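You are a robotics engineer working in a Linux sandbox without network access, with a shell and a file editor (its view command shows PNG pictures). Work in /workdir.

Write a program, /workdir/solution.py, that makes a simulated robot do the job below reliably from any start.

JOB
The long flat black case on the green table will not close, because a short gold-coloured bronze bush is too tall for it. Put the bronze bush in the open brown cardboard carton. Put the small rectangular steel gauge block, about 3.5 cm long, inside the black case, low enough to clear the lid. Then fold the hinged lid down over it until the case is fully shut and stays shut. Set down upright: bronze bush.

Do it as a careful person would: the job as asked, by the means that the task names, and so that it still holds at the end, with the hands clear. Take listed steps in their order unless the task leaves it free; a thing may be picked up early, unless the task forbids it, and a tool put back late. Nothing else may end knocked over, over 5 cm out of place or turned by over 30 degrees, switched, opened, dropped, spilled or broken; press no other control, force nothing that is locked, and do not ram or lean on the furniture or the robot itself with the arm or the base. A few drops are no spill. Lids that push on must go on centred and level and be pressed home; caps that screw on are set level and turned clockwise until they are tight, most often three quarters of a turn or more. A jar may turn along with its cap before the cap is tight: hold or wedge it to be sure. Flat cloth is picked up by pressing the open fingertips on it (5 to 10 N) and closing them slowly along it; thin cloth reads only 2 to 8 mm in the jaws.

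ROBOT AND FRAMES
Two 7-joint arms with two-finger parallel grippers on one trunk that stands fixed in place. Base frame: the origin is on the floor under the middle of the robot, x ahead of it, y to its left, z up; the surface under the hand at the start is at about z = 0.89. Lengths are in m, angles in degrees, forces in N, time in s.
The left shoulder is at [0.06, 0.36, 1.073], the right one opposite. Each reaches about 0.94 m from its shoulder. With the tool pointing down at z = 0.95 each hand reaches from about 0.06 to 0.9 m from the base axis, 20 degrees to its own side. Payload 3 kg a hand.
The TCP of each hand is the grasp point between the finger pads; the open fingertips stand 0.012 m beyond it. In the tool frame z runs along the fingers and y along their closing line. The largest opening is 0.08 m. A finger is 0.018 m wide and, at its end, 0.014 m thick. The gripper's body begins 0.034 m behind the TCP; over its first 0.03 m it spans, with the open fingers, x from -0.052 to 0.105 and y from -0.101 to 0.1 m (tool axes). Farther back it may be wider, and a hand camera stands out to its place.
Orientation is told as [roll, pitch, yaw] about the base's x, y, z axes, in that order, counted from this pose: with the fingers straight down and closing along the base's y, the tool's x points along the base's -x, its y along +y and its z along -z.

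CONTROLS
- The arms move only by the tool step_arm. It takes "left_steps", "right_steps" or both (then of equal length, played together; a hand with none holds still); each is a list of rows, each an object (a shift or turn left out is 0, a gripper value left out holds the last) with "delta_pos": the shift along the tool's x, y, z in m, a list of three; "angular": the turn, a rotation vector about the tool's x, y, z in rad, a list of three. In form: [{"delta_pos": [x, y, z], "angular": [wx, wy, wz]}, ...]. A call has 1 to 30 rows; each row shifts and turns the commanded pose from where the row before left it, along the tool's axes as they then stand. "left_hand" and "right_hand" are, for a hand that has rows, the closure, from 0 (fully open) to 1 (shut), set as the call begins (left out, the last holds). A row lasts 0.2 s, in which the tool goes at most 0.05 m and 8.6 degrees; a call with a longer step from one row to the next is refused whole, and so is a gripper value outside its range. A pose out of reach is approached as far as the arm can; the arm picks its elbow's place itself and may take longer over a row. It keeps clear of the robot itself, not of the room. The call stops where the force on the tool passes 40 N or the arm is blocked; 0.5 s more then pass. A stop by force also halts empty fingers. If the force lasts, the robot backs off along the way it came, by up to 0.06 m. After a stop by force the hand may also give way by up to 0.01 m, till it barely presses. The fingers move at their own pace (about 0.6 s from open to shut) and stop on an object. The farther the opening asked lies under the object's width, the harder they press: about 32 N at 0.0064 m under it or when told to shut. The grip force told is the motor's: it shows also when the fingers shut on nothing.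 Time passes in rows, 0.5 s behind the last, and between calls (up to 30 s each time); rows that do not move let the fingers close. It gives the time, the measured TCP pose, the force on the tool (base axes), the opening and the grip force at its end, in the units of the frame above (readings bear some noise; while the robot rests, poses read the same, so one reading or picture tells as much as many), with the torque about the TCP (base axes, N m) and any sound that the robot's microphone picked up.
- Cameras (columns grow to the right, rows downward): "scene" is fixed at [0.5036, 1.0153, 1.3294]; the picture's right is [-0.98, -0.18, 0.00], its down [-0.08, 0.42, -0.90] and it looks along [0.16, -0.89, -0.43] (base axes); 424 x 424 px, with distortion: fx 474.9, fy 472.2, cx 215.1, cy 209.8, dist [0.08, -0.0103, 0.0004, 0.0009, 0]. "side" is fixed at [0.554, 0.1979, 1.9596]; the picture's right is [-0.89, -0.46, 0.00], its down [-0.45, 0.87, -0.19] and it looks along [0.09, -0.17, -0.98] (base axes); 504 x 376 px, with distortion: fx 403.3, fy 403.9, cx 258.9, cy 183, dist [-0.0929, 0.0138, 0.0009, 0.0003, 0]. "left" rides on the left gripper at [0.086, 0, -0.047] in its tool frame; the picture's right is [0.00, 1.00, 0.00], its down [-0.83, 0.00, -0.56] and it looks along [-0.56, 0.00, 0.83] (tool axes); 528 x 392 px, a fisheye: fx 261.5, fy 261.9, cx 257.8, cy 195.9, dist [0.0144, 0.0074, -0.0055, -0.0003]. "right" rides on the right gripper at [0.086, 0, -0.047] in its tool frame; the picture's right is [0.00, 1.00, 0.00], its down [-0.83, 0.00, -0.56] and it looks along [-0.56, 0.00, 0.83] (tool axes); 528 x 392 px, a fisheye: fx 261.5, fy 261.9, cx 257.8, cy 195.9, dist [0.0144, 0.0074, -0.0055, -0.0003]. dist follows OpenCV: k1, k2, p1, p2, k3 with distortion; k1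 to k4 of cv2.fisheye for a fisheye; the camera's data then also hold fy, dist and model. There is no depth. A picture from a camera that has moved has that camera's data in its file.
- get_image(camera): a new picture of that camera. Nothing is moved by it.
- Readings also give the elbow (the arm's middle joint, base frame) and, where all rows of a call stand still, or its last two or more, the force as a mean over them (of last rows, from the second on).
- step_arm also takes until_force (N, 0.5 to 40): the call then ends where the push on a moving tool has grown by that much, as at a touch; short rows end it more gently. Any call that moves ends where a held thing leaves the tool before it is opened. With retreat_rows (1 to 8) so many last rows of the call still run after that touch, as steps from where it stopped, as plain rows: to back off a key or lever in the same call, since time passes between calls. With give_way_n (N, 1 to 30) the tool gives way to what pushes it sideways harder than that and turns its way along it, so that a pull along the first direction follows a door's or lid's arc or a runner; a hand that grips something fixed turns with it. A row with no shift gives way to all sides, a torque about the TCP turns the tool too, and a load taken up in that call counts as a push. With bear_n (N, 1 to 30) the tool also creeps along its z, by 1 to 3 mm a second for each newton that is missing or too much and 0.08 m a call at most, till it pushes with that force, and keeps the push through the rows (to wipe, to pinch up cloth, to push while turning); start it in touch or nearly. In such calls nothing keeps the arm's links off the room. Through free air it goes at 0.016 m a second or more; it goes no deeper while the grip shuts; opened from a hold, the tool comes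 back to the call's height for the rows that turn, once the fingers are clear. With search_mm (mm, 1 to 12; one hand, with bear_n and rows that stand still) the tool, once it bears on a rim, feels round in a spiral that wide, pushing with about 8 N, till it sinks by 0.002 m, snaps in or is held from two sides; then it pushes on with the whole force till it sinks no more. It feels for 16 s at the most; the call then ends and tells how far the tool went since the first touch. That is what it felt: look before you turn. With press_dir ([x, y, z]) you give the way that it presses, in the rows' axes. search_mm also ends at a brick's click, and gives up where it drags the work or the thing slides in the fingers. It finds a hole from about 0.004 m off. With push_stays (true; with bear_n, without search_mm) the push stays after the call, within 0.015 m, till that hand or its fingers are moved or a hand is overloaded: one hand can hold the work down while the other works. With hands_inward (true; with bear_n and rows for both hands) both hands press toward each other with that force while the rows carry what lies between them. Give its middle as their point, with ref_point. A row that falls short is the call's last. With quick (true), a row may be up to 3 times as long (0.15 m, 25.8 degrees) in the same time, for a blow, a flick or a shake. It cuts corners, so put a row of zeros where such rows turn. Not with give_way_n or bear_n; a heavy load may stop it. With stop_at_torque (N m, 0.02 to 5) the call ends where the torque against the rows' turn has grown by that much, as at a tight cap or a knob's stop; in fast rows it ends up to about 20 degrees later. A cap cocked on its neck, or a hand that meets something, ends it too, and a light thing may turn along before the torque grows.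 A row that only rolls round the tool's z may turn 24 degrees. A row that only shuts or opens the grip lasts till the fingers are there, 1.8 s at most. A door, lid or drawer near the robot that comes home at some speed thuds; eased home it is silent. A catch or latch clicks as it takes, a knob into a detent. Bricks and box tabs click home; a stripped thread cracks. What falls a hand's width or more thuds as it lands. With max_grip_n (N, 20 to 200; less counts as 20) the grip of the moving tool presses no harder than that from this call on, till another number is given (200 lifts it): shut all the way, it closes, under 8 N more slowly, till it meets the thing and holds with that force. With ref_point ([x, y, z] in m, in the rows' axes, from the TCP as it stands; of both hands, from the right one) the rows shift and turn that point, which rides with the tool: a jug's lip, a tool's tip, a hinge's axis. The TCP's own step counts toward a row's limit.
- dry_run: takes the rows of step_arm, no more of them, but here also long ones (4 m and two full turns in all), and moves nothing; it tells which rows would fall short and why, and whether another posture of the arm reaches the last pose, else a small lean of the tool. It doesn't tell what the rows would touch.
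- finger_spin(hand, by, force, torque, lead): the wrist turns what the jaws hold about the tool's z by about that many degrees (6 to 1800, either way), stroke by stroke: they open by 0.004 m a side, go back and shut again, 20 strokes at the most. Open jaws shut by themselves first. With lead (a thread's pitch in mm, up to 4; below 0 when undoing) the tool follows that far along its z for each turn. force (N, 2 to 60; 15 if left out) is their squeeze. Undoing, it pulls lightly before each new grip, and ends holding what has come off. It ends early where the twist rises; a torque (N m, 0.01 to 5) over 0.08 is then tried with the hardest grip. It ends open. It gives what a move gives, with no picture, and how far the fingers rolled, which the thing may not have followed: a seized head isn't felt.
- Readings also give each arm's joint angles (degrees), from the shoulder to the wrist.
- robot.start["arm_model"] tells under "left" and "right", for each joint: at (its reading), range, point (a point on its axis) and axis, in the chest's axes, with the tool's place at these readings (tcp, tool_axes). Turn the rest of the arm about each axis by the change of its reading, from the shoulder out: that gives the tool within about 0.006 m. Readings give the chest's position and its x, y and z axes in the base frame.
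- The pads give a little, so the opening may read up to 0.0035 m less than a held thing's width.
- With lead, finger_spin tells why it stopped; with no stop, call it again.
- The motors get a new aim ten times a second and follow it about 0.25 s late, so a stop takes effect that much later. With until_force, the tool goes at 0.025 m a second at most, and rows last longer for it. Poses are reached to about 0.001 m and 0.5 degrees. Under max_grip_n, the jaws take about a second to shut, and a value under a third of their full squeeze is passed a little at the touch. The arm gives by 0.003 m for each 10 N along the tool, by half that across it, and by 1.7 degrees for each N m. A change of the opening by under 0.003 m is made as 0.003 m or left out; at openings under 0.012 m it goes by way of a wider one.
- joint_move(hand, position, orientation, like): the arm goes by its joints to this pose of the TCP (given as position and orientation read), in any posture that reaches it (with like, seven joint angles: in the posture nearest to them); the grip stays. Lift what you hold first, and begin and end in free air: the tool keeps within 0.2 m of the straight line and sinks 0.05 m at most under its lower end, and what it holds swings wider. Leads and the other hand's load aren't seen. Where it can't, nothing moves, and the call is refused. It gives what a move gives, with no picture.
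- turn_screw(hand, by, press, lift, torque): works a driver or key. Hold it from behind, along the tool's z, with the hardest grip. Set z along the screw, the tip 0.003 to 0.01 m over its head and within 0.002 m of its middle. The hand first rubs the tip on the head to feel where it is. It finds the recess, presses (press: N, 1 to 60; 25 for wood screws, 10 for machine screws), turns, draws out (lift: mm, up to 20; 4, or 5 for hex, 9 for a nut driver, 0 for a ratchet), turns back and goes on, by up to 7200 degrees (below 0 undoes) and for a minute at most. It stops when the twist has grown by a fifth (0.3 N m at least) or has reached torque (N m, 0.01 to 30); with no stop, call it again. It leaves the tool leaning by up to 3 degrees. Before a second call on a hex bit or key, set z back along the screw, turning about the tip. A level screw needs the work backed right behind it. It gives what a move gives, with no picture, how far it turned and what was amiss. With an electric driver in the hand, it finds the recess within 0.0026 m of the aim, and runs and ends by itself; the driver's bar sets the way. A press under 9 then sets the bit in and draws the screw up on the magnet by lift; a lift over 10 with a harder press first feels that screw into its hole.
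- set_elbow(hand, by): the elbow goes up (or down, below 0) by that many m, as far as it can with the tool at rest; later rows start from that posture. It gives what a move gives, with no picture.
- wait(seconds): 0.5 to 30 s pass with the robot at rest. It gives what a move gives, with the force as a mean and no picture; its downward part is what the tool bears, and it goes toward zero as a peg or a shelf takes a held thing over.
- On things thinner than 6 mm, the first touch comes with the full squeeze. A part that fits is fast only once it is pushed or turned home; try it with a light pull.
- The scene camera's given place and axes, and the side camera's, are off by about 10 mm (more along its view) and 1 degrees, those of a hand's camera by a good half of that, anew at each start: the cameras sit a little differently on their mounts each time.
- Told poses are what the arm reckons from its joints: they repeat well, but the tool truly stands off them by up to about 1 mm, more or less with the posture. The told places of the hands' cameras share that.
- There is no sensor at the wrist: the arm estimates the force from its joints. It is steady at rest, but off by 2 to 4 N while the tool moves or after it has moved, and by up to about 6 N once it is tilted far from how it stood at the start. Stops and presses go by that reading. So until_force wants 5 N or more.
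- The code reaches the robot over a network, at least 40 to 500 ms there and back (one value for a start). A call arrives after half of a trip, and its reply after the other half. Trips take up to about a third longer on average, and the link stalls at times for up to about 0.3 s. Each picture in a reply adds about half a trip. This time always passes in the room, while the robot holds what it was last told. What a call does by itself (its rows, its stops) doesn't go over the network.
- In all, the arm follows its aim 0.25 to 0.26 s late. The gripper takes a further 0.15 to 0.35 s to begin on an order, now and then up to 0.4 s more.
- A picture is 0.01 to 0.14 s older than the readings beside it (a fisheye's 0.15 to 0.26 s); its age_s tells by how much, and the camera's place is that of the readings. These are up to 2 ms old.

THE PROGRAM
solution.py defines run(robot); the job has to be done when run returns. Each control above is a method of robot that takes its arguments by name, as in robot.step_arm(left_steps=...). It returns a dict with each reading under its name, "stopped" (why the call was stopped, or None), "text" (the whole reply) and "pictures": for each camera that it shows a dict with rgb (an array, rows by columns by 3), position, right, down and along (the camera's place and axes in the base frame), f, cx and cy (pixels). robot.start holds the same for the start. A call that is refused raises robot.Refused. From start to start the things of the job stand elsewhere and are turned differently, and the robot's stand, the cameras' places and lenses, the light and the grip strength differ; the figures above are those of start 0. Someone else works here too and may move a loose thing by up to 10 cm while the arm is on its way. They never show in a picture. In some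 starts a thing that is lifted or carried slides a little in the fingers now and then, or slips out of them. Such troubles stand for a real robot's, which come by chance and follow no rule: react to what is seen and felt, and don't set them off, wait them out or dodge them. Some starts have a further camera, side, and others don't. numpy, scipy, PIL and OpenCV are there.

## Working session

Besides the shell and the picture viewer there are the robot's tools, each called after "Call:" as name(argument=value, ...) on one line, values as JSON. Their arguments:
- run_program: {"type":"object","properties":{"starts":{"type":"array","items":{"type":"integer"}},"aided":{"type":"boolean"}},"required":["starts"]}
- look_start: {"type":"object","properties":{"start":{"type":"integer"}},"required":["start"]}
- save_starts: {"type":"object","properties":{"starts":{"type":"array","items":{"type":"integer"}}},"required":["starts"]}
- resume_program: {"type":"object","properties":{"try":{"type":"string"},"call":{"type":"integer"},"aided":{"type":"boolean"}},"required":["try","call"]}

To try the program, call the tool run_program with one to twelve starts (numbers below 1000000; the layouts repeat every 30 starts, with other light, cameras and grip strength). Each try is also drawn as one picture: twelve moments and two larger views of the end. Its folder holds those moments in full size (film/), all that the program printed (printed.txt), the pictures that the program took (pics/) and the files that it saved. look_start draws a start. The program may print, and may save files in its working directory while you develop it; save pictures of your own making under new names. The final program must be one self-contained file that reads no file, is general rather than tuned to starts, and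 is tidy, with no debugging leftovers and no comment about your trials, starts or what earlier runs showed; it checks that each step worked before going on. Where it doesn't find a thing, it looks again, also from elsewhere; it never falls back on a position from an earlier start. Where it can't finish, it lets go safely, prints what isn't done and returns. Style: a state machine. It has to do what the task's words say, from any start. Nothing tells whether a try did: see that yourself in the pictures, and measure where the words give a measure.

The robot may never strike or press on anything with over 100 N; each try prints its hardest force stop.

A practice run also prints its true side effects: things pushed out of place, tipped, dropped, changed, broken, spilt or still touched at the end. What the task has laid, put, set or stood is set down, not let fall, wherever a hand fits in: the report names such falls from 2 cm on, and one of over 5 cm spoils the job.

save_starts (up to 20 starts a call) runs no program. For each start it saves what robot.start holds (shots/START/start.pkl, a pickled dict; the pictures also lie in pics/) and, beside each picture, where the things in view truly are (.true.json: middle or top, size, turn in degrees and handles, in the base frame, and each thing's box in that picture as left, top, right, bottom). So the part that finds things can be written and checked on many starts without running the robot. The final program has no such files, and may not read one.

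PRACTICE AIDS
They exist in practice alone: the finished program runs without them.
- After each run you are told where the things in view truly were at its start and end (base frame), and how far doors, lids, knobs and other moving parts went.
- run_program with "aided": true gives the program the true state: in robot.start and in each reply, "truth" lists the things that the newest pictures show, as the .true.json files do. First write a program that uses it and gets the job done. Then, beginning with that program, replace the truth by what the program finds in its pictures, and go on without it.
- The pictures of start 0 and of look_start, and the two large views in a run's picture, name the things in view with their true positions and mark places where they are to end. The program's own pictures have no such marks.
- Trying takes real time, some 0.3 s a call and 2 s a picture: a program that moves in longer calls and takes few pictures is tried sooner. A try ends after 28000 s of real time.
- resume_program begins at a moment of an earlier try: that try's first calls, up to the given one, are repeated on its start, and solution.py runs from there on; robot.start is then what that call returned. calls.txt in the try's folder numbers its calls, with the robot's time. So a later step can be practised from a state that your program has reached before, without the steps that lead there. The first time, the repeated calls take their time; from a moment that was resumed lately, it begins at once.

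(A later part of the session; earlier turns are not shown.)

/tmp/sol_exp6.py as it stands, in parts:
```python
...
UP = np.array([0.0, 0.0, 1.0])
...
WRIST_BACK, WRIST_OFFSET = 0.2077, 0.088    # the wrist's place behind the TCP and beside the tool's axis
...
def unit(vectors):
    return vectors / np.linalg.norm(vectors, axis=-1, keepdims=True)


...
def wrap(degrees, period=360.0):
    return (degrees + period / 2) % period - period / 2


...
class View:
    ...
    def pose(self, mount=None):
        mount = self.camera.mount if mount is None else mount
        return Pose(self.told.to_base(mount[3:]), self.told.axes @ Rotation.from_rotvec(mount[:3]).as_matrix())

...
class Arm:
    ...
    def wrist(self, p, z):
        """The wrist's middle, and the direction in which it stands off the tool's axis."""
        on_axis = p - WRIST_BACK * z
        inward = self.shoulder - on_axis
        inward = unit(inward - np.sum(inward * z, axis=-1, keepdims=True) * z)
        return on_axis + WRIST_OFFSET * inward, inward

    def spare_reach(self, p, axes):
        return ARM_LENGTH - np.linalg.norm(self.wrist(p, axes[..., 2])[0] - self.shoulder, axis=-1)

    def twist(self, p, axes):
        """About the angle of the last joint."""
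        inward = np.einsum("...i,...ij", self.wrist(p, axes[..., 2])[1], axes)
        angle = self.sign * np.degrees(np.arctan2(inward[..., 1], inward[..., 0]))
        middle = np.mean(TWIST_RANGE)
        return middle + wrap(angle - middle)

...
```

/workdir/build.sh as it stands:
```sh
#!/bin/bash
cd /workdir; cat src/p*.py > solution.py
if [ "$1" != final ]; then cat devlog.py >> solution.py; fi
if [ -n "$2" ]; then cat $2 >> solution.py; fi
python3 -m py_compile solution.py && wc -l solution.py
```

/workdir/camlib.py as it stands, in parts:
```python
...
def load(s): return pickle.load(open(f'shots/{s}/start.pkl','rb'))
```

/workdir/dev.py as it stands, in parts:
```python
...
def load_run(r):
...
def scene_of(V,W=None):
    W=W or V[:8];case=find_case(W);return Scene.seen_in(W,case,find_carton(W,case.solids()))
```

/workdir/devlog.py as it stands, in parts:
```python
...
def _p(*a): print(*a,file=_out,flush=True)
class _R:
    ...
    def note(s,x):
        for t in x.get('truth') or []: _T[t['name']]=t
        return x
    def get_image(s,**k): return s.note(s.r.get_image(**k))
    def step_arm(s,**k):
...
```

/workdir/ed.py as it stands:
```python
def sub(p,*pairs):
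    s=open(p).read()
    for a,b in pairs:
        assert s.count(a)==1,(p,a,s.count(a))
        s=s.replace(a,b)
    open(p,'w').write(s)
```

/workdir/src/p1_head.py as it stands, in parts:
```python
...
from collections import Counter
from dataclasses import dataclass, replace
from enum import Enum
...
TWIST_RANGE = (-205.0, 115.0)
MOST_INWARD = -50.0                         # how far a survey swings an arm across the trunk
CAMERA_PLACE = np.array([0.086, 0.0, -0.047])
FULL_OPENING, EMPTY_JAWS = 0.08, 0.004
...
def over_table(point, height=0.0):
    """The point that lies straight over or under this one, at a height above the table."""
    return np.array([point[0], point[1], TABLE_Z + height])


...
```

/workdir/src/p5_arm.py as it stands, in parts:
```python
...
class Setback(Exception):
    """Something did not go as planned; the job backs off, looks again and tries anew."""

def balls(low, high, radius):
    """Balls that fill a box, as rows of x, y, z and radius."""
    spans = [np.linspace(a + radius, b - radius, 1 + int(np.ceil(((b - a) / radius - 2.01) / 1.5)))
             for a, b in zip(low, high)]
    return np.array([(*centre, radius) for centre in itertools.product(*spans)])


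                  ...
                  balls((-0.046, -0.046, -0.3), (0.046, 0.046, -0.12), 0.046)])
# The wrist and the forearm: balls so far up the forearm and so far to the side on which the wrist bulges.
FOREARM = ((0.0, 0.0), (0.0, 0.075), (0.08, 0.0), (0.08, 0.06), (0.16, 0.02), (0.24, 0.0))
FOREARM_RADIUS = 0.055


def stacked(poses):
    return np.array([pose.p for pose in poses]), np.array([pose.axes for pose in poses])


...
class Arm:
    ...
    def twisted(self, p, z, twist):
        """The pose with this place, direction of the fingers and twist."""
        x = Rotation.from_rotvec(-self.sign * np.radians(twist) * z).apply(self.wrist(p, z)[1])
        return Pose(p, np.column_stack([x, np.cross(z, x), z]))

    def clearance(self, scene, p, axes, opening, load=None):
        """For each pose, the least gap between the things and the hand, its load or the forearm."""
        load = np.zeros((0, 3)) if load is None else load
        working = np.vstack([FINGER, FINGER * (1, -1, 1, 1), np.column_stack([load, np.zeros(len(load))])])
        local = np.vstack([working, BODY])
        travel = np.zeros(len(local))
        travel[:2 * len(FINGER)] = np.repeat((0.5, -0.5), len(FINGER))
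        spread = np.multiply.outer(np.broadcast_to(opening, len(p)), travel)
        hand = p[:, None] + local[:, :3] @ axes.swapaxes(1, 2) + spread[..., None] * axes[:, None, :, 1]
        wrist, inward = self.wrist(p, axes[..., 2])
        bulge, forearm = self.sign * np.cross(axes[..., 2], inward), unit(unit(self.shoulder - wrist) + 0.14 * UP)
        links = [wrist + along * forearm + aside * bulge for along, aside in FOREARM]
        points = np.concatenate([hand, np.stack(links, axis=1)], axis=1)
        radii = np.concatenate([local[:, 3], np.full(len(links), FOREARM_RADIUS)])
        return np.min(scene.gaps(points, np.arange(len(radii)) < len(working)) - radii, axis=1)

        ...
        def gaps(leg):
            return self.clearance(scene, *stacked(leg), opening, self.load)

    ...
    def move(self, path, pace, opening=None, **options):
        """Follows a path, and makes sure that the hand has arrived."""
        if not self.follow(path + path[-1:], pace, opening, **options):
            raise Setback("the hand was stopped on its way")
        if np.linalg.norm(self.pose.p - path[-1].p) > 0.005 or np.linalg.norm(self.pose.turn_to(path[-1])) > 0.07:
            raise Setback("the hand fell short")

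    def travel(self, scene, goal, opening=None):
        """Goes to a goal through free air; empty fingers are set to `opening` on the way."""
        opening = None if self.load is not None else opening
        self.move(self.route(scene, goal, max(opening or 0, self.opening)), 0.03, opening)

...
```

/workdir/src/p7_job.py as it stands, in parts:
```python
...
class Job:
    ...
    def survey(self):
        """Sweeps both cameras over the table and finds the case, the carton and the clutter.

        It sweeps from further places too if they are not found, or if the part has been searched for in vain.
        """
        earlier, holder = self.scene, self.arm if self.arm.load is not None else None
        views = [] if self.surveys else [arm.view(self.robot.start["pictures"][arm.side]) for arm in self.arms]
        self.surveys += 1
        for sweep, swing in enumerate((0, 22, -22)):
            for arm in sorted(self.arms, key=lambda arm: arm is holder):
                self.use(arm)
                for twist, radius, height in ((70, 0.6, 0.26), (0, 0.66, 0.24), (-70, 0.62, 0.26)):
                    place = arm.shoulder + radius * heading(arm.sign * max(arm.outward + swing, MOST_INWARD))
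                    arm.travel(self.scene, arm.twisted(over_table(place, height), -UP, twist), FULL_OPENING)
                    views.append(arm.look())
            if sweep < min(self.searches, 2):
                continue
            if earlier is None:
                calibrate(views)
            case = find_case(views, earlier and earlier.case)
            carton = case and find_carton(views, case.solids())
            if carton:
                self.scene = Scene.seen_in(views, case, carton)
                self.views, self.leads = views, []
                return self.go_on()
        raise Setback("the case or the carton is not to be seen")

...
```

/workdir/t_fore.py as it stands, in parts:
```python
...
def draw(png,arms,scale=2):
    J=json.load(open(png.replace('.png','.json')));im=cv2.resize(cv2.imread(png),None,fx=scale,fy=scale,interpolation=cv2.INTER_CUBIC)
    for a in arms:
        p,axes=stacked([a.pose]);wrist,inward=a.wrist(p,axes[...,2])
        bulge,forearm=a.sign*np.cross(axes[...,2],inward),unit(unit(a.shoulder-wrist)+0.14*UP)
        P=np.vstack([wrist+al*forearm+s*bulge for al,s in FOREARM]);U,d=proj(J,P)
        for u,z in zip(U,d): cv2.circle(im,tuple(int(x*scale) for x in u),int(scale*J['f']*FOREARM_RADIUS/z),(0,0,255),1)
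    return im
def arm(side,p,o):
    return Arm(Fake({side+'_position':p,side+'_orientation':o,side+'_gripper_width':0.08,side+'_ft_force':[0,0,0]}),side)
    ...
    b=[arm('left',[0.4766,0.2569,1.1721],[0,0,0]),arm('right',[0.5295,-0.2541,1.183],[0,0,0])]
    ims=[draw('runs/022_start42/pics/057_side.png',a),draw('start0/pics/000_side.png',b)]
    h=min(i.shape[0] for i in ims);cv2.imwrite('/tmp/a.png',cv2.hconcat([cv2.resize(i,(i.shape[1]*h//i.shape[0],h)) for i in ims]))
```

View /tmp/a.png

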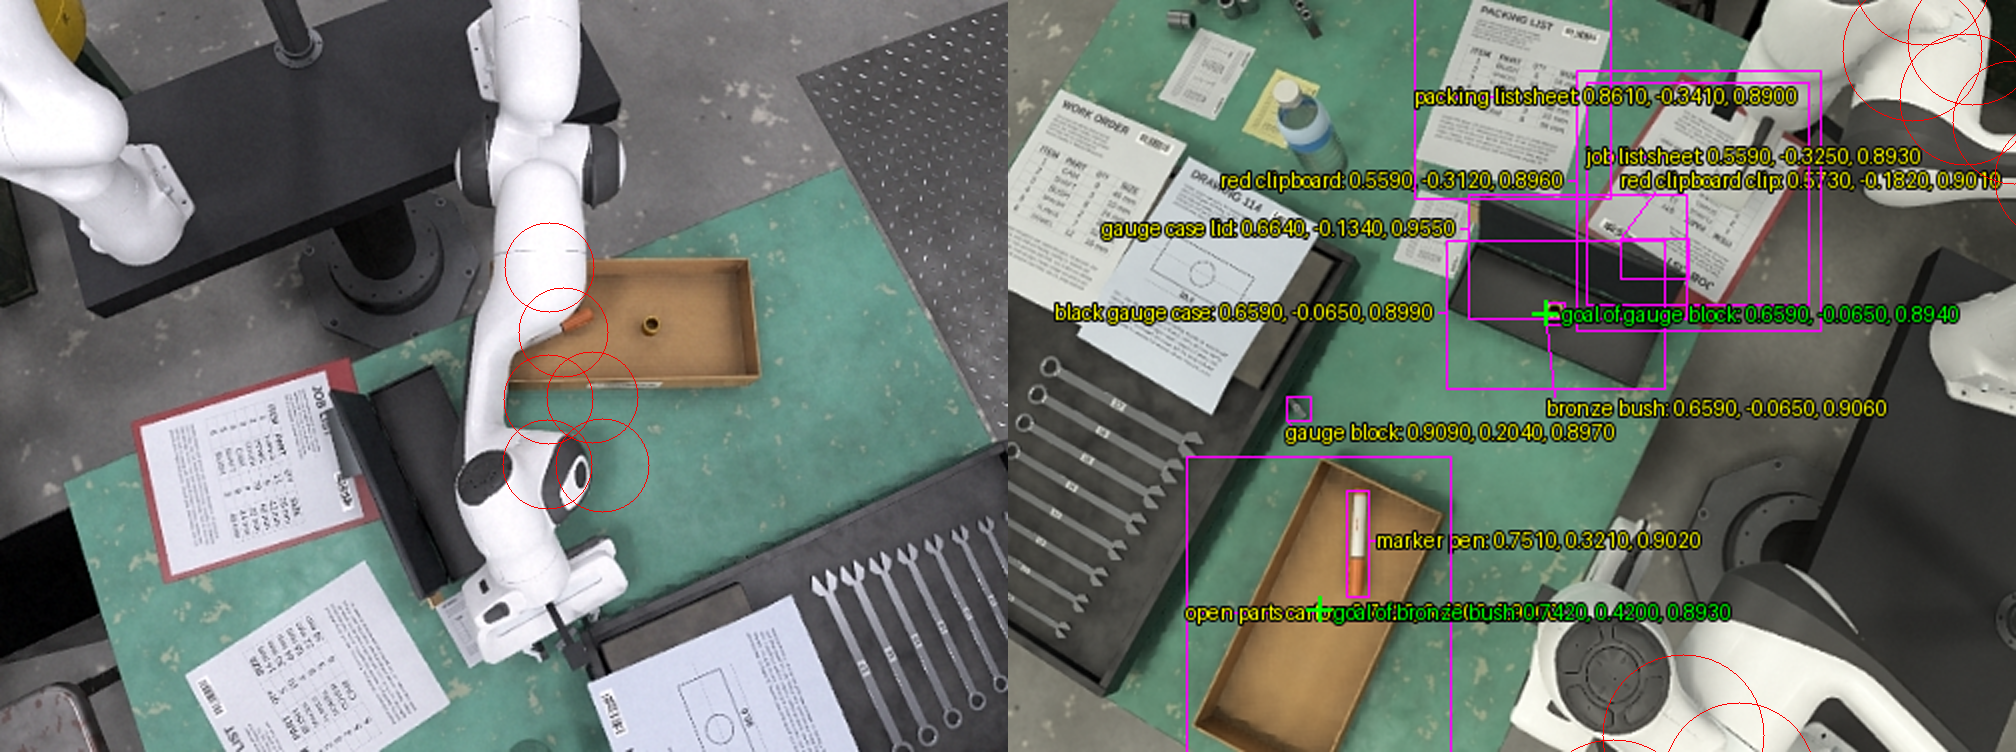

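```bash
cd /workdir; cat > t_arm.py <<'EOF'
from t_fore import *
import re
rows=[]
for f in sorted(glob.glob('runs/01[6-9]_*/log.txt')+glob.glob('runs/02[01]_*/log.txt')):
    for l in open(f):
        m=re.match(r'\s+t[\d.]+ (\w) \d+ (\[.*?\]) (\[.*?\]) F .* j7 (\S+) el([\d.]+)',l)
        if m: rows.append(('left' if m[1]=='l' else 'right',eval(m[2]),eval(m[3]),float(m[4]),float(m[5])))
UPPER,FORE=0.3266,0.3928
def model(a,p,z,n=3):
    on=p-WRIST_BACK*z;wrist,inward=a.wrist(p,z)
    for _ in range(n):
        d=np.linalg.norm(a.shoulder-wrist);u=(a.shoulder-wrist)/d;up=unit(UP-u[2]*u)
        al=np.arccos(min((d*d+FORE**2-UPPER**2)/(2*d*FORE),1));el=wrist+FORE*(np.cos(al)*u+np.sin(al)*up)
        f=np.cos(al+.212)*u+np.sin(al+.212)*up;inward=unit(f-(f@z)*z);wrist=on+WRIST_OFFSET*inward
    return wrist,inward,f,el
out=[]
for side,p,o,j7,el in rows:
    a=arm(side,p,o);P=a.pose;z=P.axes[:,2]
    if p[2]>1.0 or z[2]>-0.5: continue
    r=[]
    for n in (1,2,4):
        w,i,f,e=model(a,P.p,z,n);il=i@P.axes;r+=[wrap(a.sign*np.degrees(np.arctan2(il[1],il[0]))-j7)]
    out.append((np.degrees(np.arccos(-z[2])),a.spare_reach(P.p,P.axes),wrap(a.twist(P.p,P.axes)-j7),*r,e[2]-el))
out=np.array(out)
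for lo,hi in ((0,15),(15,32),(32,60)):
  for s0,s1 in ((-1,0.01),(0.01,0.04),(0.04,1)):
    q=out[(out[:,0]>=lo)&(out[:,0]<hi)&(out[:,1]>s0)&(out[:,1]<=s1)]
    if len(q): print(lo,hi,s0,s1,len(q),'j7 err p50/p95 old,1,2,4:',[np.percentile(np.abs(q[:,k]),(50,95)).round().tolist() for k in (2,3,4,5)],'elbow err',np.percentile(q[:,6],(5,50,95)).round(2))
a=arm('left',[0.921,0.0332,0.9158],[1.0,50.4,-174.5]);print(a.spare_reach(a.pose.p,a.pose.axes),a.twist(a.pose.p,a.pose.axes),a.wrist(a.pose.p,a.pose.axes[:,2]),model(a,a.pose.p,a.pose.axes[:,2]))
M=pickle.load(open('runs/021_start42/data.pkl','rb'))['start']['arm_model']['left'];print(M if len(str(M))<1800 else str(M)[:1800])
EOF
python3 t_arm.py
```

```text
0 15 0.01 0.04 38 j7 err p50/p95 old,1,2,4: [[4.0, 23.0], [4.0, 24.0], [4.0, 24.0], [4.0, 24.0]] elbow err [-0.    0.    0.09]
0 15 0.04 1 525 j7 err p50/p95 old,1,2,4: [[10.0, 42.0], [11.0, 42.0], [10.0, 41.0], [10.0, 41.0]] elbow err [-0.    0.01  0.18]
15 32 0.01 0.04 13 j7 err p50/p95 old,1,2,4: [[4.0, 17.0], [7.0, 10.0], [7.0, 10.0], [7.0, 10.0]] elbow err [-0.    0.    0.03]
15 32 0.04 1 242 j7 err p50/p95 old,1,2,4: [[20.0, 39.0], [12.0, 58.0], [12.0, 52.0], [12.0, 53.0]] elbow err [-0.    0.01  0.17]
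32 60 -1 0.01 11 j7 err p50/p95 old,1,2,4: [[12.0, 13.0], [8.0, 30.0], [9.0, 19.0], [9.0, 21.0]] elbow err [-0.01  0.01  0.02]
32 60 0.01 0.04 15 j7 err p50/p95 old,1,2,4: [[18.0, 21.0], [8.0, 28.0], [10.0, 25.0], [9.0, 26.0]] elbow err [0.   0.01 0.03]
32 60 0.04 1 123 j7 err p50/p95 old,1,2,4: [[22.0, 37.0], [10.0, 46.0], [7.0, 34.0], [8.0, 38.0]] elbow err [-0.    0.01  0.05]
0.0015487793737608557 -135.73760738297534 (array([0.71632791, 0.07882781, 0.9989308 ]), array([-0.51193286,  0.65177312, -0.55956818])) (array([0.72547034, 0.09279582, 1.01119278]), array([-0.40804161,  0.8105004 , -0.42022749]), array([-0.86953472,  0.35740347,  0.34084034]), array([0.36182003, 0.23594339, 1.05950223]))
{'at': [12.01, -20.87, 8.24, 129.42, 3.09, 71.25, 18.75], 'range': [[-164.0, 164.0], [-99.0, 99.0], [-164.0, 164.0], [6.0, 174.0], [-164.0, 164.0], [-33.0, 179.0], [-209.0, 119.0]], 'point': [[0.06, 0.36, 0.0], [0.06, 0.36, 0.0], [-0.0501, 0.3834, 0.2953], [0.0221, 0.356, 0.3244], [0.3901, 0.2265, 0.2791], [0.3901, 0.2265, 0.2791], [0.4735, 0.1983, 0.1722]], 'axis': [[0.0, 0.0, -1.0], [0.2081, 0.9781, 0.0], [0.3484, -0.0741, -0.9344], [0.337, 0.9401, 0.0511], [-0.897, 0.3041, 0.321], [0.3211, 0.9471, 0.0001], [-0.0005, 0.0001, 1.0]], 'slides': [False, False, False, False, False, False, False], 'tcp': [0.4736, 0.1982, 0.0722], 'tool_axes': [[-1.0, -0.0005, -0.0005], [-0.0005, 1.0, -0.0001], [0.0005, -0.0001, -1.0]]}
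```

```bash
cd /workdir; cat > /tmp/e.py <<'EOF'
import sys; sys.path.insert(0,'/workdir')
from ed import sub
sub('src/p5_arm.py',
("""# The wrist and the forearm: balls so far up the forearm and so far to the side on which the wrist bulges.
FOREARM = ((0.0, 0.0), (0.0, 0.075), (0.08, 0.0), (0.08, 0.06), (0.16, 0.02), (0.24, 0.0))
FOREARM_RADIUS = 0.055
""","""# The wrist and the forearm, as balls: how far up the forearm, how far toward the side on which it bulges, the radius.
FOREARM = np.array([(0.0, -0.03, 0.05), (0.0, 0.02, 0.055), (0.0, 0.075, 0.053), (0.06, 0.088, 0.036),
                    (0.11, 0.082, 0.032), (0.16, 0.055, 0.042), (0.21, 0.005, 0.057), (0.28, 0.0, 0.057)])
"""),
("""        bulge, forearm = self.sign * np.cross(axes[..., 2], inward), unit(unit(self.shoulder - wrist) + 0.14 * UP)
        links = [wrist + along * forearm + aside * bulge for along, aside in FOREARM]
""","""        bulge, forearm = self.sign * np.cross(inward, axes[..., 2]), unit(unit(self.shoulder - wrist) + 0.14 * UP)
        links = [wrist + along * forearm + aside * bulge for along, aside, _ in FOREARM]
"""),
("np.concatenate([local[:, 3], np.full(len(links), FOREARM_RADIUS)])","np.concatenate([local[:, 3], FOREARM[:, 2]])"))
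sub('t_fore.py',("a.sign*np.cross(axes[...,2],inward)","a.sign*np.cross(inward,axes[...,2])"),("for al,s in FOREARM","for al,s,_ in FOREARM"),("for u,z in zip(U,d):","for u,z,R in zip(U,d,FOREARM[:,2]):"),("FOREARM_RADIUS","R"),
("draw('start0/pics/000_side.png',b)","draw('runs/022_start42/pics/056_scene.png',a)"))
EOF
python3 /tmp/e.py; python3 t_fore.py; cat > t_arm2.py <<'EOF'
from t_fore import *
V,D=load_run('021_start42');S=scene_of(V)
a=arm('left',[0.921,0.0332,0.9158],[1.0,50.4,-174.5])
M=D['start']['arm_model']['left'];q=[23.4,83.8,-4.4,21.4,-33.3,33.3,-129.0]
R,t=np.eye(3),np.zeros(3);pts=[];ax=[]
for p,x,a0,a1 in zip(M['point'],M['axis'],M['at'],q):
    pts.append(R@p+t+[0,0,1.0728]);ax.append(R@x);r=Rotation.from_rotvec(np.radians(a1-a0)*unit(np.array(x))).as_matrix();t=t+R@(p-r@p);R=R@r
print('tcp',R@M['tcp']+t+[0,0,1.0728],'wrist',pts[4],'forearm',ax[4],'j6',ax[5])
p,axes=stacked([a.pose]);w,i=a.wrist(p,axes[...,2]);b,f=a.sign*np.cross(i,axes[...,2]),unit(unit(a.shoulder-w)+0.14*UP);print(w,f,b)
for W,F,B in ((w[0],f[0],b[0]),(pts[4],ax[4],-ax[5])):
    P=np.array([W+al*F+s*B for al,s,_ in FOREARM]);print((S.gaps(P,False)-FOREARM[:,2]).round(3))
for z in (0.9066,): 
    a=arm('left',[0.9206,0.036,0.9061],[-0.4,47.0,179.0]);p,axes=stacked([a.pose]);w,i=a.wrist(p,axes[...,2]);b,f=a.sign*np.cross(i,axes[...,2]),unit(unit(a.shoulder-w)+0.14*UP)
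    P=np.array([w[0]+al*f[0]+s*b[0] for al,s,_ in FOREARM]);print('second',(S.gaps(P,False)-FOREARM[:,2]).round(3))
EOF
python3 t_arm2.py; python3 t_all.py 0
```

```text
tcp [0.92064018 0.03308011 0.9158223 ] wrist [0.72082496 0.08618385 1.00415898] forearm [-0.89668813  0.35760768  0.26113971] j6 [0.44134886 0.6743609  0.59207449]
[[0.71632791 0.07882781 0.9989308 ]] [[-0.89290262  0.38252126  0.23749189]] [[-0.38379534 -0.75630898 -0.52980927]]
[ 0.075  0.03  -0.001  0.015  0.001  0.017  0.054  0.059]
[ 0.082  0.037 -0.001  0.016  0.002  0.024  0.064  0.071]
second [0.067 0.031 0.003 0.022 0.007 0.021 0.054 0.056]
006_start0 0 [0.909, 0.204] left lid 105 direct 1 cost 2.3 lean -28 skew 16 w 6 | bad 0
009_start62 2 [0.787, 0.173] left lid 105 direct 1 cost 0.5 lean 18 skew 8 w 6 | bad 0
008_start31 1 [0.734, -0.161] right lid 85 direct 1 cost 2.4 lean 25 skew 24 w 6 | bad 0
010_start94 4 [0.912, 0.213] left lid 105 direct 1 cost 2.0 lean -35 skew 0 w 32 | bad 0
009_start65 5 [0.833, 0.116] left lid 105 direct 1 cost 1.0 lean 9 skew 0 w 32 | bad 0
008_start33 3 [0.902, 0.113] left lid 105 direct 1 cost 5.3 lean -47 skew 0 w 32 | bad 0
010_start96 6 [0.859, 0.21] left lid 105 direct 1 cost 0.2 lean 18 skew 0 w 6 | bad 0
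018_start37 7 [0.784, -0.153] right lid 105 direct 1 cost 3.0 lean -35 skew 0 w 6 | bad 0
010_start98 8 [0.885, 0.271] left lid 105 direct 1 cost 2.6 lean 9 skew -16 w 6 | bad 0
009_start69 9 [0.864, 0.148] left lid 105 direct 1 cost 0.2 lean 18 skew 0 w 6 | bad 0
009_start70 10 [0.835, 0.081] left lid 105 direct 1 cost 0.2 lean 18 skew 0 w 6 | bad 0
008_start41 11 [0.632, -0.492] right lid 105 direct 1 cost 0.2 lean 0 skew 0 w 6 | bad 0
008_start42 12 [0.924, 0.032] left lid 105 direct 0 cost 10.7 lean -47 skew -21 w 32 | bad 0
008_start43 13 [0.794, 0.037] right lid 105 direct 1 cost 1.7 lean 18 skew 24 w 6 | bad 0
009_start75 15 [0.868, 0.131] left lid 105 direct 1 cost 1.2 lean 18 skew 0 w 32 | bad 0
010_start104 14 [0.714, 0.044] right lid 105 direct 1 cost 0.3 lean 0 skew -0 w 6 | bad 0
009_start77 17 [0.719, 0.208] left lid 105 direct 1 cost 1.2 lean 18 skew 0 w 32 | bad 0
008_start46 16 [0.898, -0.171] right lid 105 direct 1 cost 6.2 lean -47 skew 40 w 6 | bad 0
010_start109 19 [0.807, 0.216] left lid 105 direct 1 cost 0.6 lean 18 skew -16 w 6 | bad 0
008_start48 18 [0.899, 0.025] TURN_CARTON | bad 0
011_start51 21 [0.907, 0.147] left lid 105 direct 1 cost 3.3 lean -35 skew 0 w 32 | bad 0
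009_start80 20 [0.822, 0.111] left lid 105 direct 1 cost 0.2 lean 9 skew 8 w 6 | bad 0
010_start112 22 [0.71, -0.018] left lid 105 direct 1 cost 0.1 lean 9 skew 0 w 6 | bad 0
011_start53 23 [0.662, 0.073] left lid 105 direct 1 cost 0.7 lean 9 skew 0 w 6 | bad 0
011_start54 24 [0.708, 0.027] right lid 105 direct 1 cost 0.2 lean 18 skew 0 w 6 | bad 0
008_start55 25 [0.756, -0.249] right lid 105 direct 1 cost 3.8 lean -35 skew 0 w 32 | bad 0
010_start116 26 [0.869, 0.185] left lid 105 direct 1 cost 1.5 lean 18 skew -24 w 6 | bad 0
011_start57 27 [0.769, 0.081] left lid 105 direct 1 cost 0.7 lean 9 skew 16 w 6 | bad 0
010_start118 28 [0.852, 0.159] left lid 105 direct 1 cost 0.2 lean 18 skew 0 w 6 | bad 0
009_start89 29 [0.76, 0.067] left lid 105 direct 1 cost 0.0 lean 9 skew 0 w 6 | bad 0
```

View /tmp/a.png

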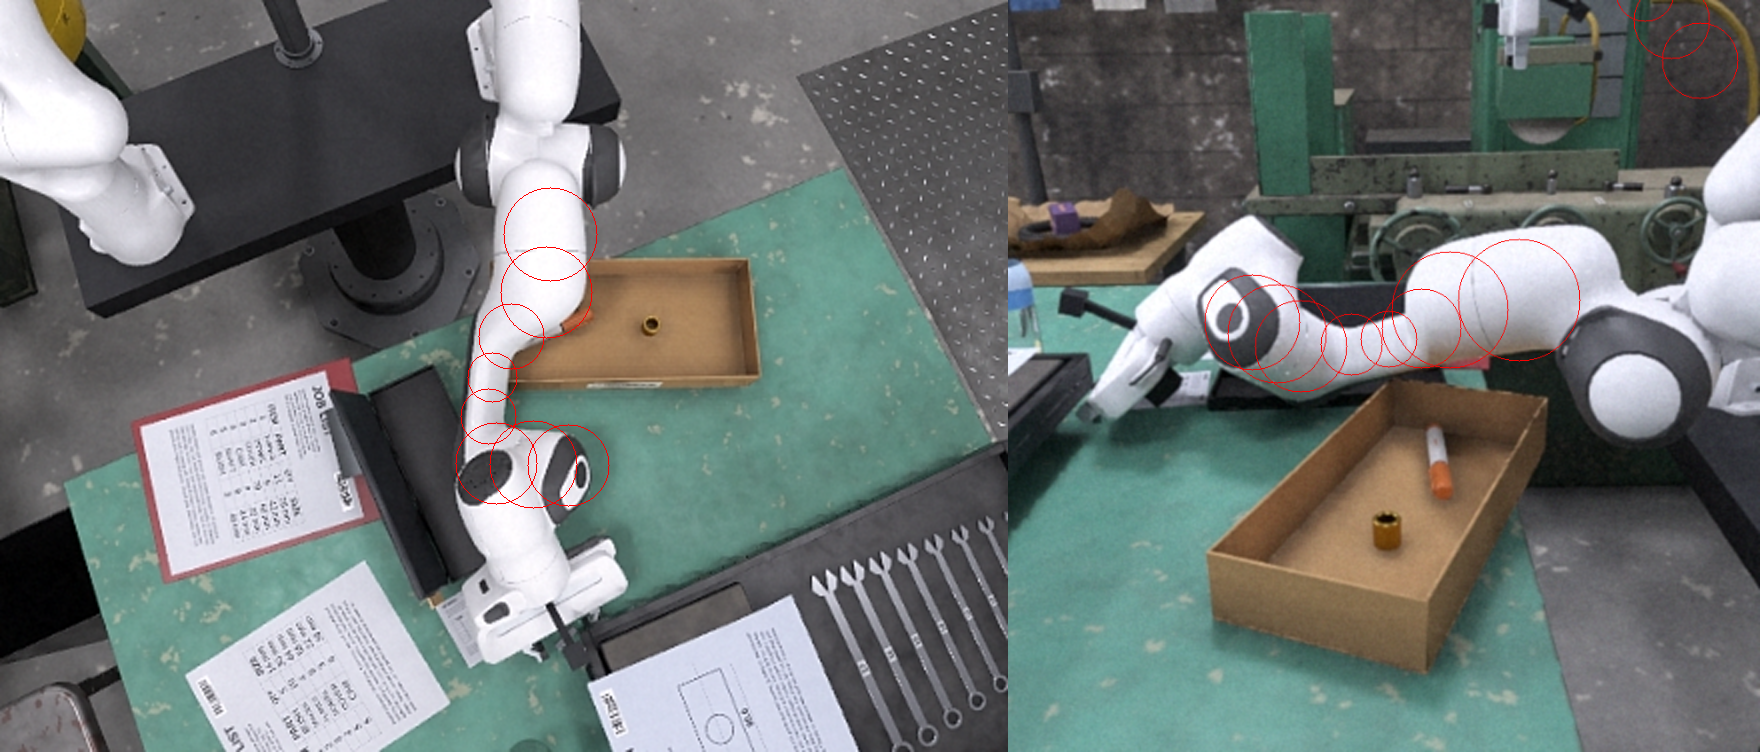

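```bash
cd /workdir; cat > /tmp/e.py <<'EOF'
import sys; sys.path.insert(0,'/workdir')
from ed import sub
sub('src/p5_arm.py',
("""def balls(low""",'''class FellShort(Setback):
    """The arm could not take the hand all the way."""


def balls(low'''),
('raise Setback("the hand fell short")','raise FellShort("the hand fell short")'))
sub('src/p1_head.py',("MOST_INWARD = -50.0","MOST_INWARD = -45.0"),("from dataclasses","from contextlib import suppress\nfrom dataclasses"))
sub('src/p7_job.py',
("""                    arm.travel(self.scene, arm.twisted(over_table(place, height), -UP, twist), FULL_OPENING)
""","""                    with suppress(FellShort):       # a picture from near that place will do
                        arm.travel(self.scene, arm.twisted(over_table(place, height), -UP, twist), FULL_OPENING)
"""))
sub('devlog.py',("""        return x
_view""","""        for l in x['text'].splitlines():
            if 'leant' in l: _p('    LEANT',l);print(_S[0],l)
        return x
_view"""))
EOF
python3 /tmp/e.py; ./build.sh dev; grep -h "leant" runs/*/printed.txt | head
```

```text
1882 solution.py
the left forearm leant on something, up to 38 N
```

Call:
run_program(starts=[42,102,93,106,108,91,115,34], aided=true)

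```text
start 42: the program ran to its end; ended at 262 s after 91 calls; force stops 0; side effects: none; picture: runs/023_start42/film.png
truly, at the start (base frame, m): bronze bush middle [0.659, -0.015, 0.906], turned 90.0 degrees; parts carton top [0.573, 0.271, 0.893], turned 68.0 degrees; gauge block middle [0.924, 0.032, 0.897], turned -160.0 degrees; gauge case top [0.659, -0.015, 0.894], turned 93.0 degrees; gauge case lid middle [0.664, -0.084, 0.955], turned to 105.0 degrees (shut 0.0, open 105.0); marker pen middle [0.541, 0.177, 0.902], turned 91.0 degrees; open parts carton middle [0.573, 0.271, 0.92], turned 68.0 degrees; job list sheet middle [0.559, -0.275, 0.893], its own corners [[0.441, -0.399, 0.893], [0.65, -0.42, 0.893], [0.677, -0.151, 0.893], [0.468, -0.131, 0.893]], 100% lying open; red clipboard middle [0.559, -0.262, 0.896], turned 84.0 degrees; red clipboard clip middle [0.573, -0.132, 0.901], turned to -0.0 degrees (shut 0.0, open 28.0); black gauge case middle [0.659, -0.015, 0.899], turned 93.0 degrees; packing list sheet middle [0.861, -0.291, 0.89], its own corners [[0.943, -0.135, 0.89], [0.73, -0.173, 0.891], [0.778, -0.447, 0.89], [0.991, -0.41, 0.89]], 100% lying open; stores slip middle [0.859, -0.048, 0.89], its own corners [[0.912, -0.096, 0.89], [0.896, 0.013, 0.89], [0.807, 0.001, 0.89], [0.823, -0.108, 0.89]], 100% lying open
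truly, at the end (base frame, m): bronze bush middle [0.588, 0.313, 0.905], turned 157.0 degrees; parts carton top [0.573, 0.271, 0.893], turned 68.0 degrees; gauge block middle [0.66, -0.016, 0.898], turned -51.0 degrees; gauge case top [0.659, -0.015, 0.894], turned 93.0 degrees; gauge case lid middle [0.661, -0.015, 0.914], turned to -0.0 degrees (shut 0.0, open 105.0)
truly, parts that move: gauge case lid turns from 0 (shut) to 105 (open) degrees: 105 at the start, -0 to 105 on the way, -0 at the end; red clipboard clip turns from 0 (shut) to 28 (open) degrees: -0 at the start, -0 to -0 on the way, -0 at the end
carry: the part has slipped out of the fingers
set_down: the part has slipped out of the fingers
The job is done.
t 262.2 pictures 29 surveys 1

start 102: the program ran to its end; ended at 2190 s after 725 calls; force stops 0; side effects: none; picture: runs/023_start102/film.png
truly, at the start (base frame, m): bronze bush middle [0.659, -0.015, 0.906], turned 90.0 degrees; parts carton top [0.573, 0.271, 0.893], turned 68.0 degrees; gauge block middle [0.924, 0.032, 0.897], turned -160.0 degrees; gauge case top [0.659, -0.015, 0.894], turned 93.0 degrees; gauge case lid middle [0.664, -0.084, 0.955], turned to 105.0 degrees (shut 0.0, open 105.0); red clipboard clip middle [0.573, -0.132, 0.901], turned to -0.0 degrees (shut 0.0, open 28.0); open parts carton middle [0.573, 0.271, 0.92], turned 68.0 degrees; red clipboard middle [0.559, -0.263, 0.896], turned 84.0 degrees; job list sheet middle [0.559, -0.275, 0.893], its own corners [[0.441, -0.4, 0.893], [0.65, -0.42, 0.893], [0.677, -0.151, 0.893], [0.468, -0.131, 0.893]], 100% lying open; marker pen middle [0.541, 0.176, 0.902], turned 91.0 degrees; black gauge case middle [0.659, -0.015, 0.899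], turned 93.0 degrees
truly, at the end (base frame, m): bronze bush middle [0.593, 0.316, 0.905], turned -179.0 degrees; parts carton top [0.573, 0.271, 0.893], turned 68.0 degrees; gauge block middle [0.858, -0.061, 0.895], turned 67.0 degrees; gauge case top [0.659, -0.015, 0.894], turned 93.0 degrees; gauge case lid middle [0.664, -0.084, 0.955], turned to 105.0 degrees (shut 0.0, open 105.0)
truly, parts that move: gauge case lid turns from 0 (shut) to 105 (open) degrees: 105 at the start, 105 to 105 on the way, 105 at the end; red clipboard clip turns from 0 (shut) to 28 (open) degrees: -0 at the start, -0 to -0 on the way, -0 at the end
grasp: the jaws have not got the bronze bush
carry: the part has slipped out of the fingers
Not done: the gauge block is not in the case; the case is not shut.
t 2189.5 pictures 294 surveys 9

start 93: the program ran to its end; ended at 1440 s after 488 calls; force stops 0; side effects: none; picture: runs/023_start93/film.png
truly, at the start (base frame, m): bronze bush middle [0.659, -0.015, 0.906], turned 90.0 degrees; parts carton top [0.632, 0.504, 0.893], turned -134.0 degrees; gauge block middle [0.902, 0.113, 0.897], turned 27.0 degrees; gauge case top [0.659, -0.015, 0.894], turned 93.0 degrees; gauge case lid middle [0.664, -0.084, 0.955], turned to 105.0 degrees (shut 0.0, open 105.0); red clipboard middle [0.559, -0.262, 0.896], turned 84.0 degrees; job list sheet middle [0.559, -0.275, 0.893], its own corners [[0.441, -0.399, 0.893], [0.65, -0.42, 0.893], [0.677, -0.151, 0.893], [0.468, -0.131, 0.893]], 100% lying open; red clipboard clip middle [0.573, -0.132, 0.901], turned to -0.0 degrees (shut 0.0, open 28.0); open parts carton middle [0.632, 0.504, 0.92], turned -134.0 degrees; black gauge case middle [0.659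, -0.015, 0.899], turned 93.0 degrees
truly, at the end (base frame, m): bronze bush middle [0.597, 0.471, 0.905], turned 174.0 degrees; parts carton top [0.632, 0.504, 0.893], turned -134.0 degrees; gauge block middle [0.738, 0.055, 0.907], turned -119.0 degrees; gauge case top [0.659, -0.015, 0.894], turned 93.0 degrees; gauge case lid middle [0.661, -0.015, 0.914], turned to -0.0 degrees (shut 0.0, open 105.0); open parts carton middle [0.632, 0.504, 0.92], turned -134.0 degrees
truly, parts that move: gauge case lid turns from 0 (shut) to 105 (open) degrees: 105 at the start, -0 to 105 on the way, -0 at the end; red clipboard clip turns from 0 (shut) to 28 (open) degrees: -0 at the start, -0 to -0 on the way, -0 at the end
grasp: the bronze bush is no longer where it was
carry: the part has slipped out of the fingers
carry: the part has slipped out of the fingers
carry: the part has slipped out of the fingers
No hand can take the gauge block.
The job is done.
t 1440.1 pictures 200 surveys 7

start 106: the program ran to its end; ended at 528 s after 182 calls; force stops 0; side effects: none; picture: runs/023_start106/film.png
truly, at the start (base frame, m): bronze bush middle [0.709, -0.065, 0.906], turned 90.0 degrees; parts carton top [0.719, 0.4, 0.893], turned -80.0 degrees; gauge block middle [0.898, -0.171, 0.897], turned 115.0 degrees; gauge case top [0.709, -0.065, 0.894], turned 93.0 degrees; gauge case lid middle [0.714, -0.134, 0.955], turned to 105.0 degrees (shut 0.0, open 105.0); red clipboard clip middle [0.623, -0.182, 0.901], turned to -0.0 degrees (shut 0.0, open 28.0); red clipboard middle [0.609, -0.312, 0.896], turned 84.0 degrees; job list sheet middle [0.609, -0.325, 0.893], its own corners [[0.491, -0.449, 0.893], [0.7, -0.47, 0.893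], [0.727, -0.201, 0.893], [0.518, -0.181, 0.893]], 100% lying open; open parts carton middle [0.719, 0.4, 0.92], turned -80.0 degrees; black gauge case middle [0.709, -0.065, 0.899], turned 93.0 degrees; marker pen middle [0.697, 0.498, 0.902], turned -57.0 degrees; packing list sheet middle [0.911, -0.341, 0.89], its own corners [[0.993, -0.185, 0.89], [0.78, -0.223, 0.891], [0.828, -0.497, 0.89], [1.041, -0.46, 0.89]], 100% lying open
truly, at the end (base frame, m): bronze bush middle [0.712, 0.353, 0.905], turned 130.0 degrees; parts carton top [0.719, 0.4, 0.893], turned -80.0 degrees; gauge block middle [0.633, -0.079, 0.901], turned -8.0 degrees; gauge case top [0.709, -0.065, 0.894], turned 93.0 degrees; gauge case lid middle [0.711, -0.065, 0.914], turned to -0.0 degrees (shut 0.0, open 105.0)
truly, parts that move: gauge case lid turns from 0 (shut) to 105 (open) degrees: 105 at the start, -0 to 105 on the way, -0 at the end; red clipboard clip turns from 0 (shut) to 28 (open) degrees: -0 at the start, -0 to -0 on the way, -0 at the end
grasp: the jaws have not got the bronze bush
carry: the part has slipped out of the fingers
grasp: the part has slipped out of the fingers
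grasp: the part has slipped out of the fingers
The job is done.
t 528.1 pictures 58 surveys 1

start 108: the program ran to its end; ended at 165 s after 50 calls; force stops 0; side effects: none; picture: runs/023_start108/film.png
truly, at the start (base frame, m): bronze bush middle [0.659, -0.065, 0.906], turned 90.0 degrees; parts carton top [0.691, 0.157, 0.893], turned -176.0 degrees; gauge block middle [0.899, 0.025, 0.897], turned -140.0 degrees; gauge case top [0.659, -0.065, 0.894], turned 93.0 degrees; gauge case lid middle [0.664, -0.134, 0.955], turned to 105.0 degrees (shut 0.0, open 105.0); red clipboard middle [0.559, -0.313, 0.896], turned 84.0 degrees; job list sheet middle [0.559, -0.325, 0.893], its own corners [[0.441, -0.45, 0.893], [0.65, -0.47, 0.893], [0.677, -0.201, 0.893], [0.468, -0.181, 0.893]], 100% lying open; red clipboard clip middle [0.573, -0.182, 0.901], turned to -0.0 degrees (shut 0.0, open 28.0); black gauge case middle [0.659, -0.065, 0.899], turned 93.0 degrees; packing list sheet middle [0.86, -0.342, 0.89], its own corners [[0.943, -0.185, 0.89], [0.73, -0.223, 0.891], [0.778, -0.498, 0.89], [0.991, -0.46, 0.89]], 100% lying open; open parts carton middle [0.691, 0.157, 0.92], turned -176.0 degrees; stores slip middle [0.859, -0.098, 0.89], its own corners [[0.912, -0.146, 0.89], [0.896, -0.037, 0.89], [0.807, -0.05, 0.89], [0.823, -0.159, 0.89]], 100% lying open; marker pen middle [0.79, 0.169, 0.902], turned -153.0 degrees
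truly, at the end (base frame, m): bronze bush middle [0.668, 0.176, 0.905], turned 58.0 degrees; parts carton top [0.691, 0.157, 0.893], turned -176.0 degrees; gauge block middle [0.899, 0.025, 0.897], turned -140.0 degrees; gauge case top [0.659, -0.065, 0.894], turned 93.0 degrees; gauge case lid middle [0.664, -0.134, 0.955], turned to 105.0 degrees (shut 0.0, open 105.0); job list sheet middle [0.559, -0.325, 0.893], its own corners [[0.441, -0.45, 0.893], [0.65, -0.47, 0.893], [0.677, -0.201, 0.893], [0.468, -0.181, 0.893]], 100% lying open; red clipboard middle [0.559, -0.313, 0.896], turned 84.0 degrees
truly, parts that move: gauge case lid turns from 0 (shut) to 105 (open) degrees: 105 at the start, 105 to 105 on the way, 105 at the end; red clipboard clip turns from 0 (shut) to 28 (open) degrees: -0 at the start, -0 to -0 on the way, -0 at the end
grasp: the bronze bush is no longer where it was
No hand can take the gauge block.
Not done: the gauge block is not in the case; the case is not shut.
t 164.7 pictures 21 surveys 1

start 91: the program ran to its end; ended at 199 s after 67 calls; force stops 0; side effects: none; picture: runs/023_start91/film.png
truly, at the start (base frame, m): bronze bush middle [0.659, -0.065, 0.906], turned 90.0 degrees; parts carton top [0.751, 0.457, 0.893], turned 75.0 degrees; gauge block middle [0.734, -0.161, 0.897], turned -43.0 degrees; gauge case top [0.659, -0.065, 0.894], turned 93.0 degrees; gauge case lid middle [0.664, -0.134, 0.955], turned to 105.0 degrees (shut 0.0, open 105.0); red clipboard clip middle [0.573, -0.182, 0.901], turned to -0.0 degrees (shut 0.0, open 28.0); red clipboard middle [0.559, -0.312, 0.896], turned 84.0 degrees; job list sheet middle [0.559, -0.325, 0.893], its own corners [[0.441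, -0.449, 0.893], [0.65, -0.47, 0.893], [0.677, -0.201, 0.893], [0.468, -0.181, 0.893]], 100% lying open; black gauge case middle [0.659, -0.065, 0.899], turned 93.0 degrees; marker pen middle [0.73, 0.36, 0.902], turned 98.0 degrees; open parts carton middle [0.751, 0.457, 0.92], turned 75.0 degrees; stores slip middle [0.859, -0.098, 0.89], its own corners [[0.912, -0.146, 0.89], [0.896, -0.037, 0.89], [0.807, -0.049, 0.89], [0.823, -0.158, 0.89]], 100% lying open; packing list sheet middle [0.861, -0.341, 0.89], its own corners [[0.943, -0.185, 0.89], [0.73, -0.223, 0.891], [0.778, -0.497, 0.89], [0.991, -0.46, 0.89]], 100% lying open
truly, at the end (base frame, m): bronze bush middle [0.744, 0.512, 0.905], turned 164.0 degrees; parts carton top [0.751, 0.457, 0.893], turned 75.0 degrees; gauge case top [0.659, -0.065, 0.894], turned 93.0 degrees; gauge case lid middle [0.661, -0.065, 0.914], turned to -0.0 degrees (shut 0.0, open 105.0); job list sheet middle [0.559, -0.325, 0.893], its own corners [[0.441, -0.449, 0.893], [0.65, -0.47, 0.893], [0.677, -0.201, 0.893], [0.468, -0.181, 0.893]], 100% lying open; red clipboard middle [0.559, -0.312, 0.896], turned 84.0 degrees
truly, parts that move: gauge case lid turns from 0 (shut) to 105 (open) degrees: 105 at the start, -0 to 105 on the way, -0 at the end; red clipboard clip turns from 0 (shut) to 28 (open) degrees: -0 at the start, -0 to -0 on the way, -0 at the end
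The job is done.
t 199.2 pictures 22 surveys 1

start 115: the program ran to its end; ended at 331 s after 114 calls; force stops 0; side effects: none; picture: runs/023_start115/film.png
truly, at the start (base frame, m): bronze bush middle [0.659, -0.165, 0.906], turned 90.0 degrees; parts carton top [0.666, 0.236, 0.893], turned 130.0 degrees; gauge block middle [0.756, -0.249, 0.897], turned 90.0 degrees; gauge case top [0.659, -0.165, 0.894], turned 93.0 degrees; gauge case lid middle [0.664, -0.234, 0.955], turned to 105.0 degrees (shut 0.0, open 105.0); red clipboard clip middle [0.573, -0.282, 0.901], turned to -0.0 degrees (shut 0.0, open 28.0); red clipboard middle [0.559, -0.413, 0.896], turned 84.0 degrees; job list sheet middle [0.559, -0.425, 0.893], its own corners [[0.441, -0.55, 0.893], [0.65, -0.57, 0.893], [0.677, -0.301, 0.893], [0.468, -0.281, 0.893]], 100% lying open; black gauge case middle [0.659, -0.165, 0.899], turned 93.0 degrees
truly, at the end (base frame, m): bronze bush middle [0.68, 0.251, 0.905], turned 47.0 degrees; parts carton top [0.666, 0.236, 0.893], turned 130.0 degrees; gauge block middle [0.659, -0.169, 0.898], turned -81.0 degrees; gauge case top [0.659, -0.165, 0.894], turned 93.0 degrees; gauge case lid middle [0.661, -0.165, 0.914], turned to -0.0 degrees (shut 0.0, open 105.0); job list sheet middle [0.559, -0.425, 0.893], its own corners [[0.441, -0.55, 0.893], [0.65, -0.57, 0.893], [0.677, -0.301, 0.893], [0.468, -0.281, 0.893]], 100% lying open; red clipboard middle [0.559, -0.413, 0.896], turned 84.0 degrees
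truly, parts that move: gauge case lid turns from 0 (shut) to 105 (open) degrees: 105 at the start, -0 to 105 on the way, -0 at the end; red clipboard clip turns from 0 (shut) to 28 (open) degrees: -0 at the start, -0 to -0 on the way, -0 at the end
grasp: the bronze bush is no longer where it was
carry: the part has slipped out of the fingers
grasp: the part has slipped out of the fingers
The job is done.
t 331.2 pictures 35 surveys 1

start 34: the program ran to its end; ended at 237 s after 78 calls; force stops 0; side effects: none; picture: runs/023_start34/film.png
truly, at the start (base frame, m): bronze bush middle [0.709, -0.065, 0.906], turned 90.0 degrees; parts carton top [0.635, 0.324, 0.893], turned -81.0 degrees; gauge block middle [0.912, 0.213, 0.897], turned -157.0 degrees; gauge case top [0.709, -0.065, 0.894], turned 93.0 degrees; gauge case lid middle [0.714, -0.134, 0.955], turned to 105.0 degrees (shut 0.0, open 105.0); red clipboard clip middle [0.623, -0.182, 0.901], turned to -0.0 degrees (shut 0.0, open 28.0); red clipboard middle [0.609, -0.312, 0.896], turned 84.0 degrees; job list sheet middle [0.609, -0.325, 0.893], its own corners [[0.491, -0.449, 0.893], [0.7, -0.47, 0.893], [0.727, -0.201, 0.893], [0.518, -0.181, 0.893]], 100% lying open; open parts carton middle [0.635, 0.324, 0.92], turned -81.0 degrees; marker pen middle [0.614, 0.422, 0.902], turned -58.0 degrees; black gauge case middle [0.709, -0.065, 0.899], turned 93.0 degrees
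truly, at the end (base frame, m): bronze bush middle [0.623, 0.275, 0.905], turned 163.0 degrees; parts carton top [0.635, 0.324, 0.893], turned -81.0 degrees; gauge block middle [0.706, -0.066, 0.901], turned 68.0 degrees; gauge case top [0.709, -0.065, 0.894], turned 93.0 degrees; gauge case lid middle [0.711, -0.065, 0.914], turned to -0.0 degrees (shut 0.0, open 105.0); marker pen middle [0.614, 0.422, 0.902], turned -58.0 degrees
truly, parts that move: gauge case lid turns from 0 (shut) to 105 (open) degrees: 105 at the start, -0 to 105 on the way, -0 at the end; red clipboard clip turns from 0 (shut) to 28 (open) degrees: -0 at the start, -0 to -0 on the way, -0 at the end
grasp: the bronze bush is no longer where it was
The job is done.
t 236.9 pictures 27 surveys 1
```

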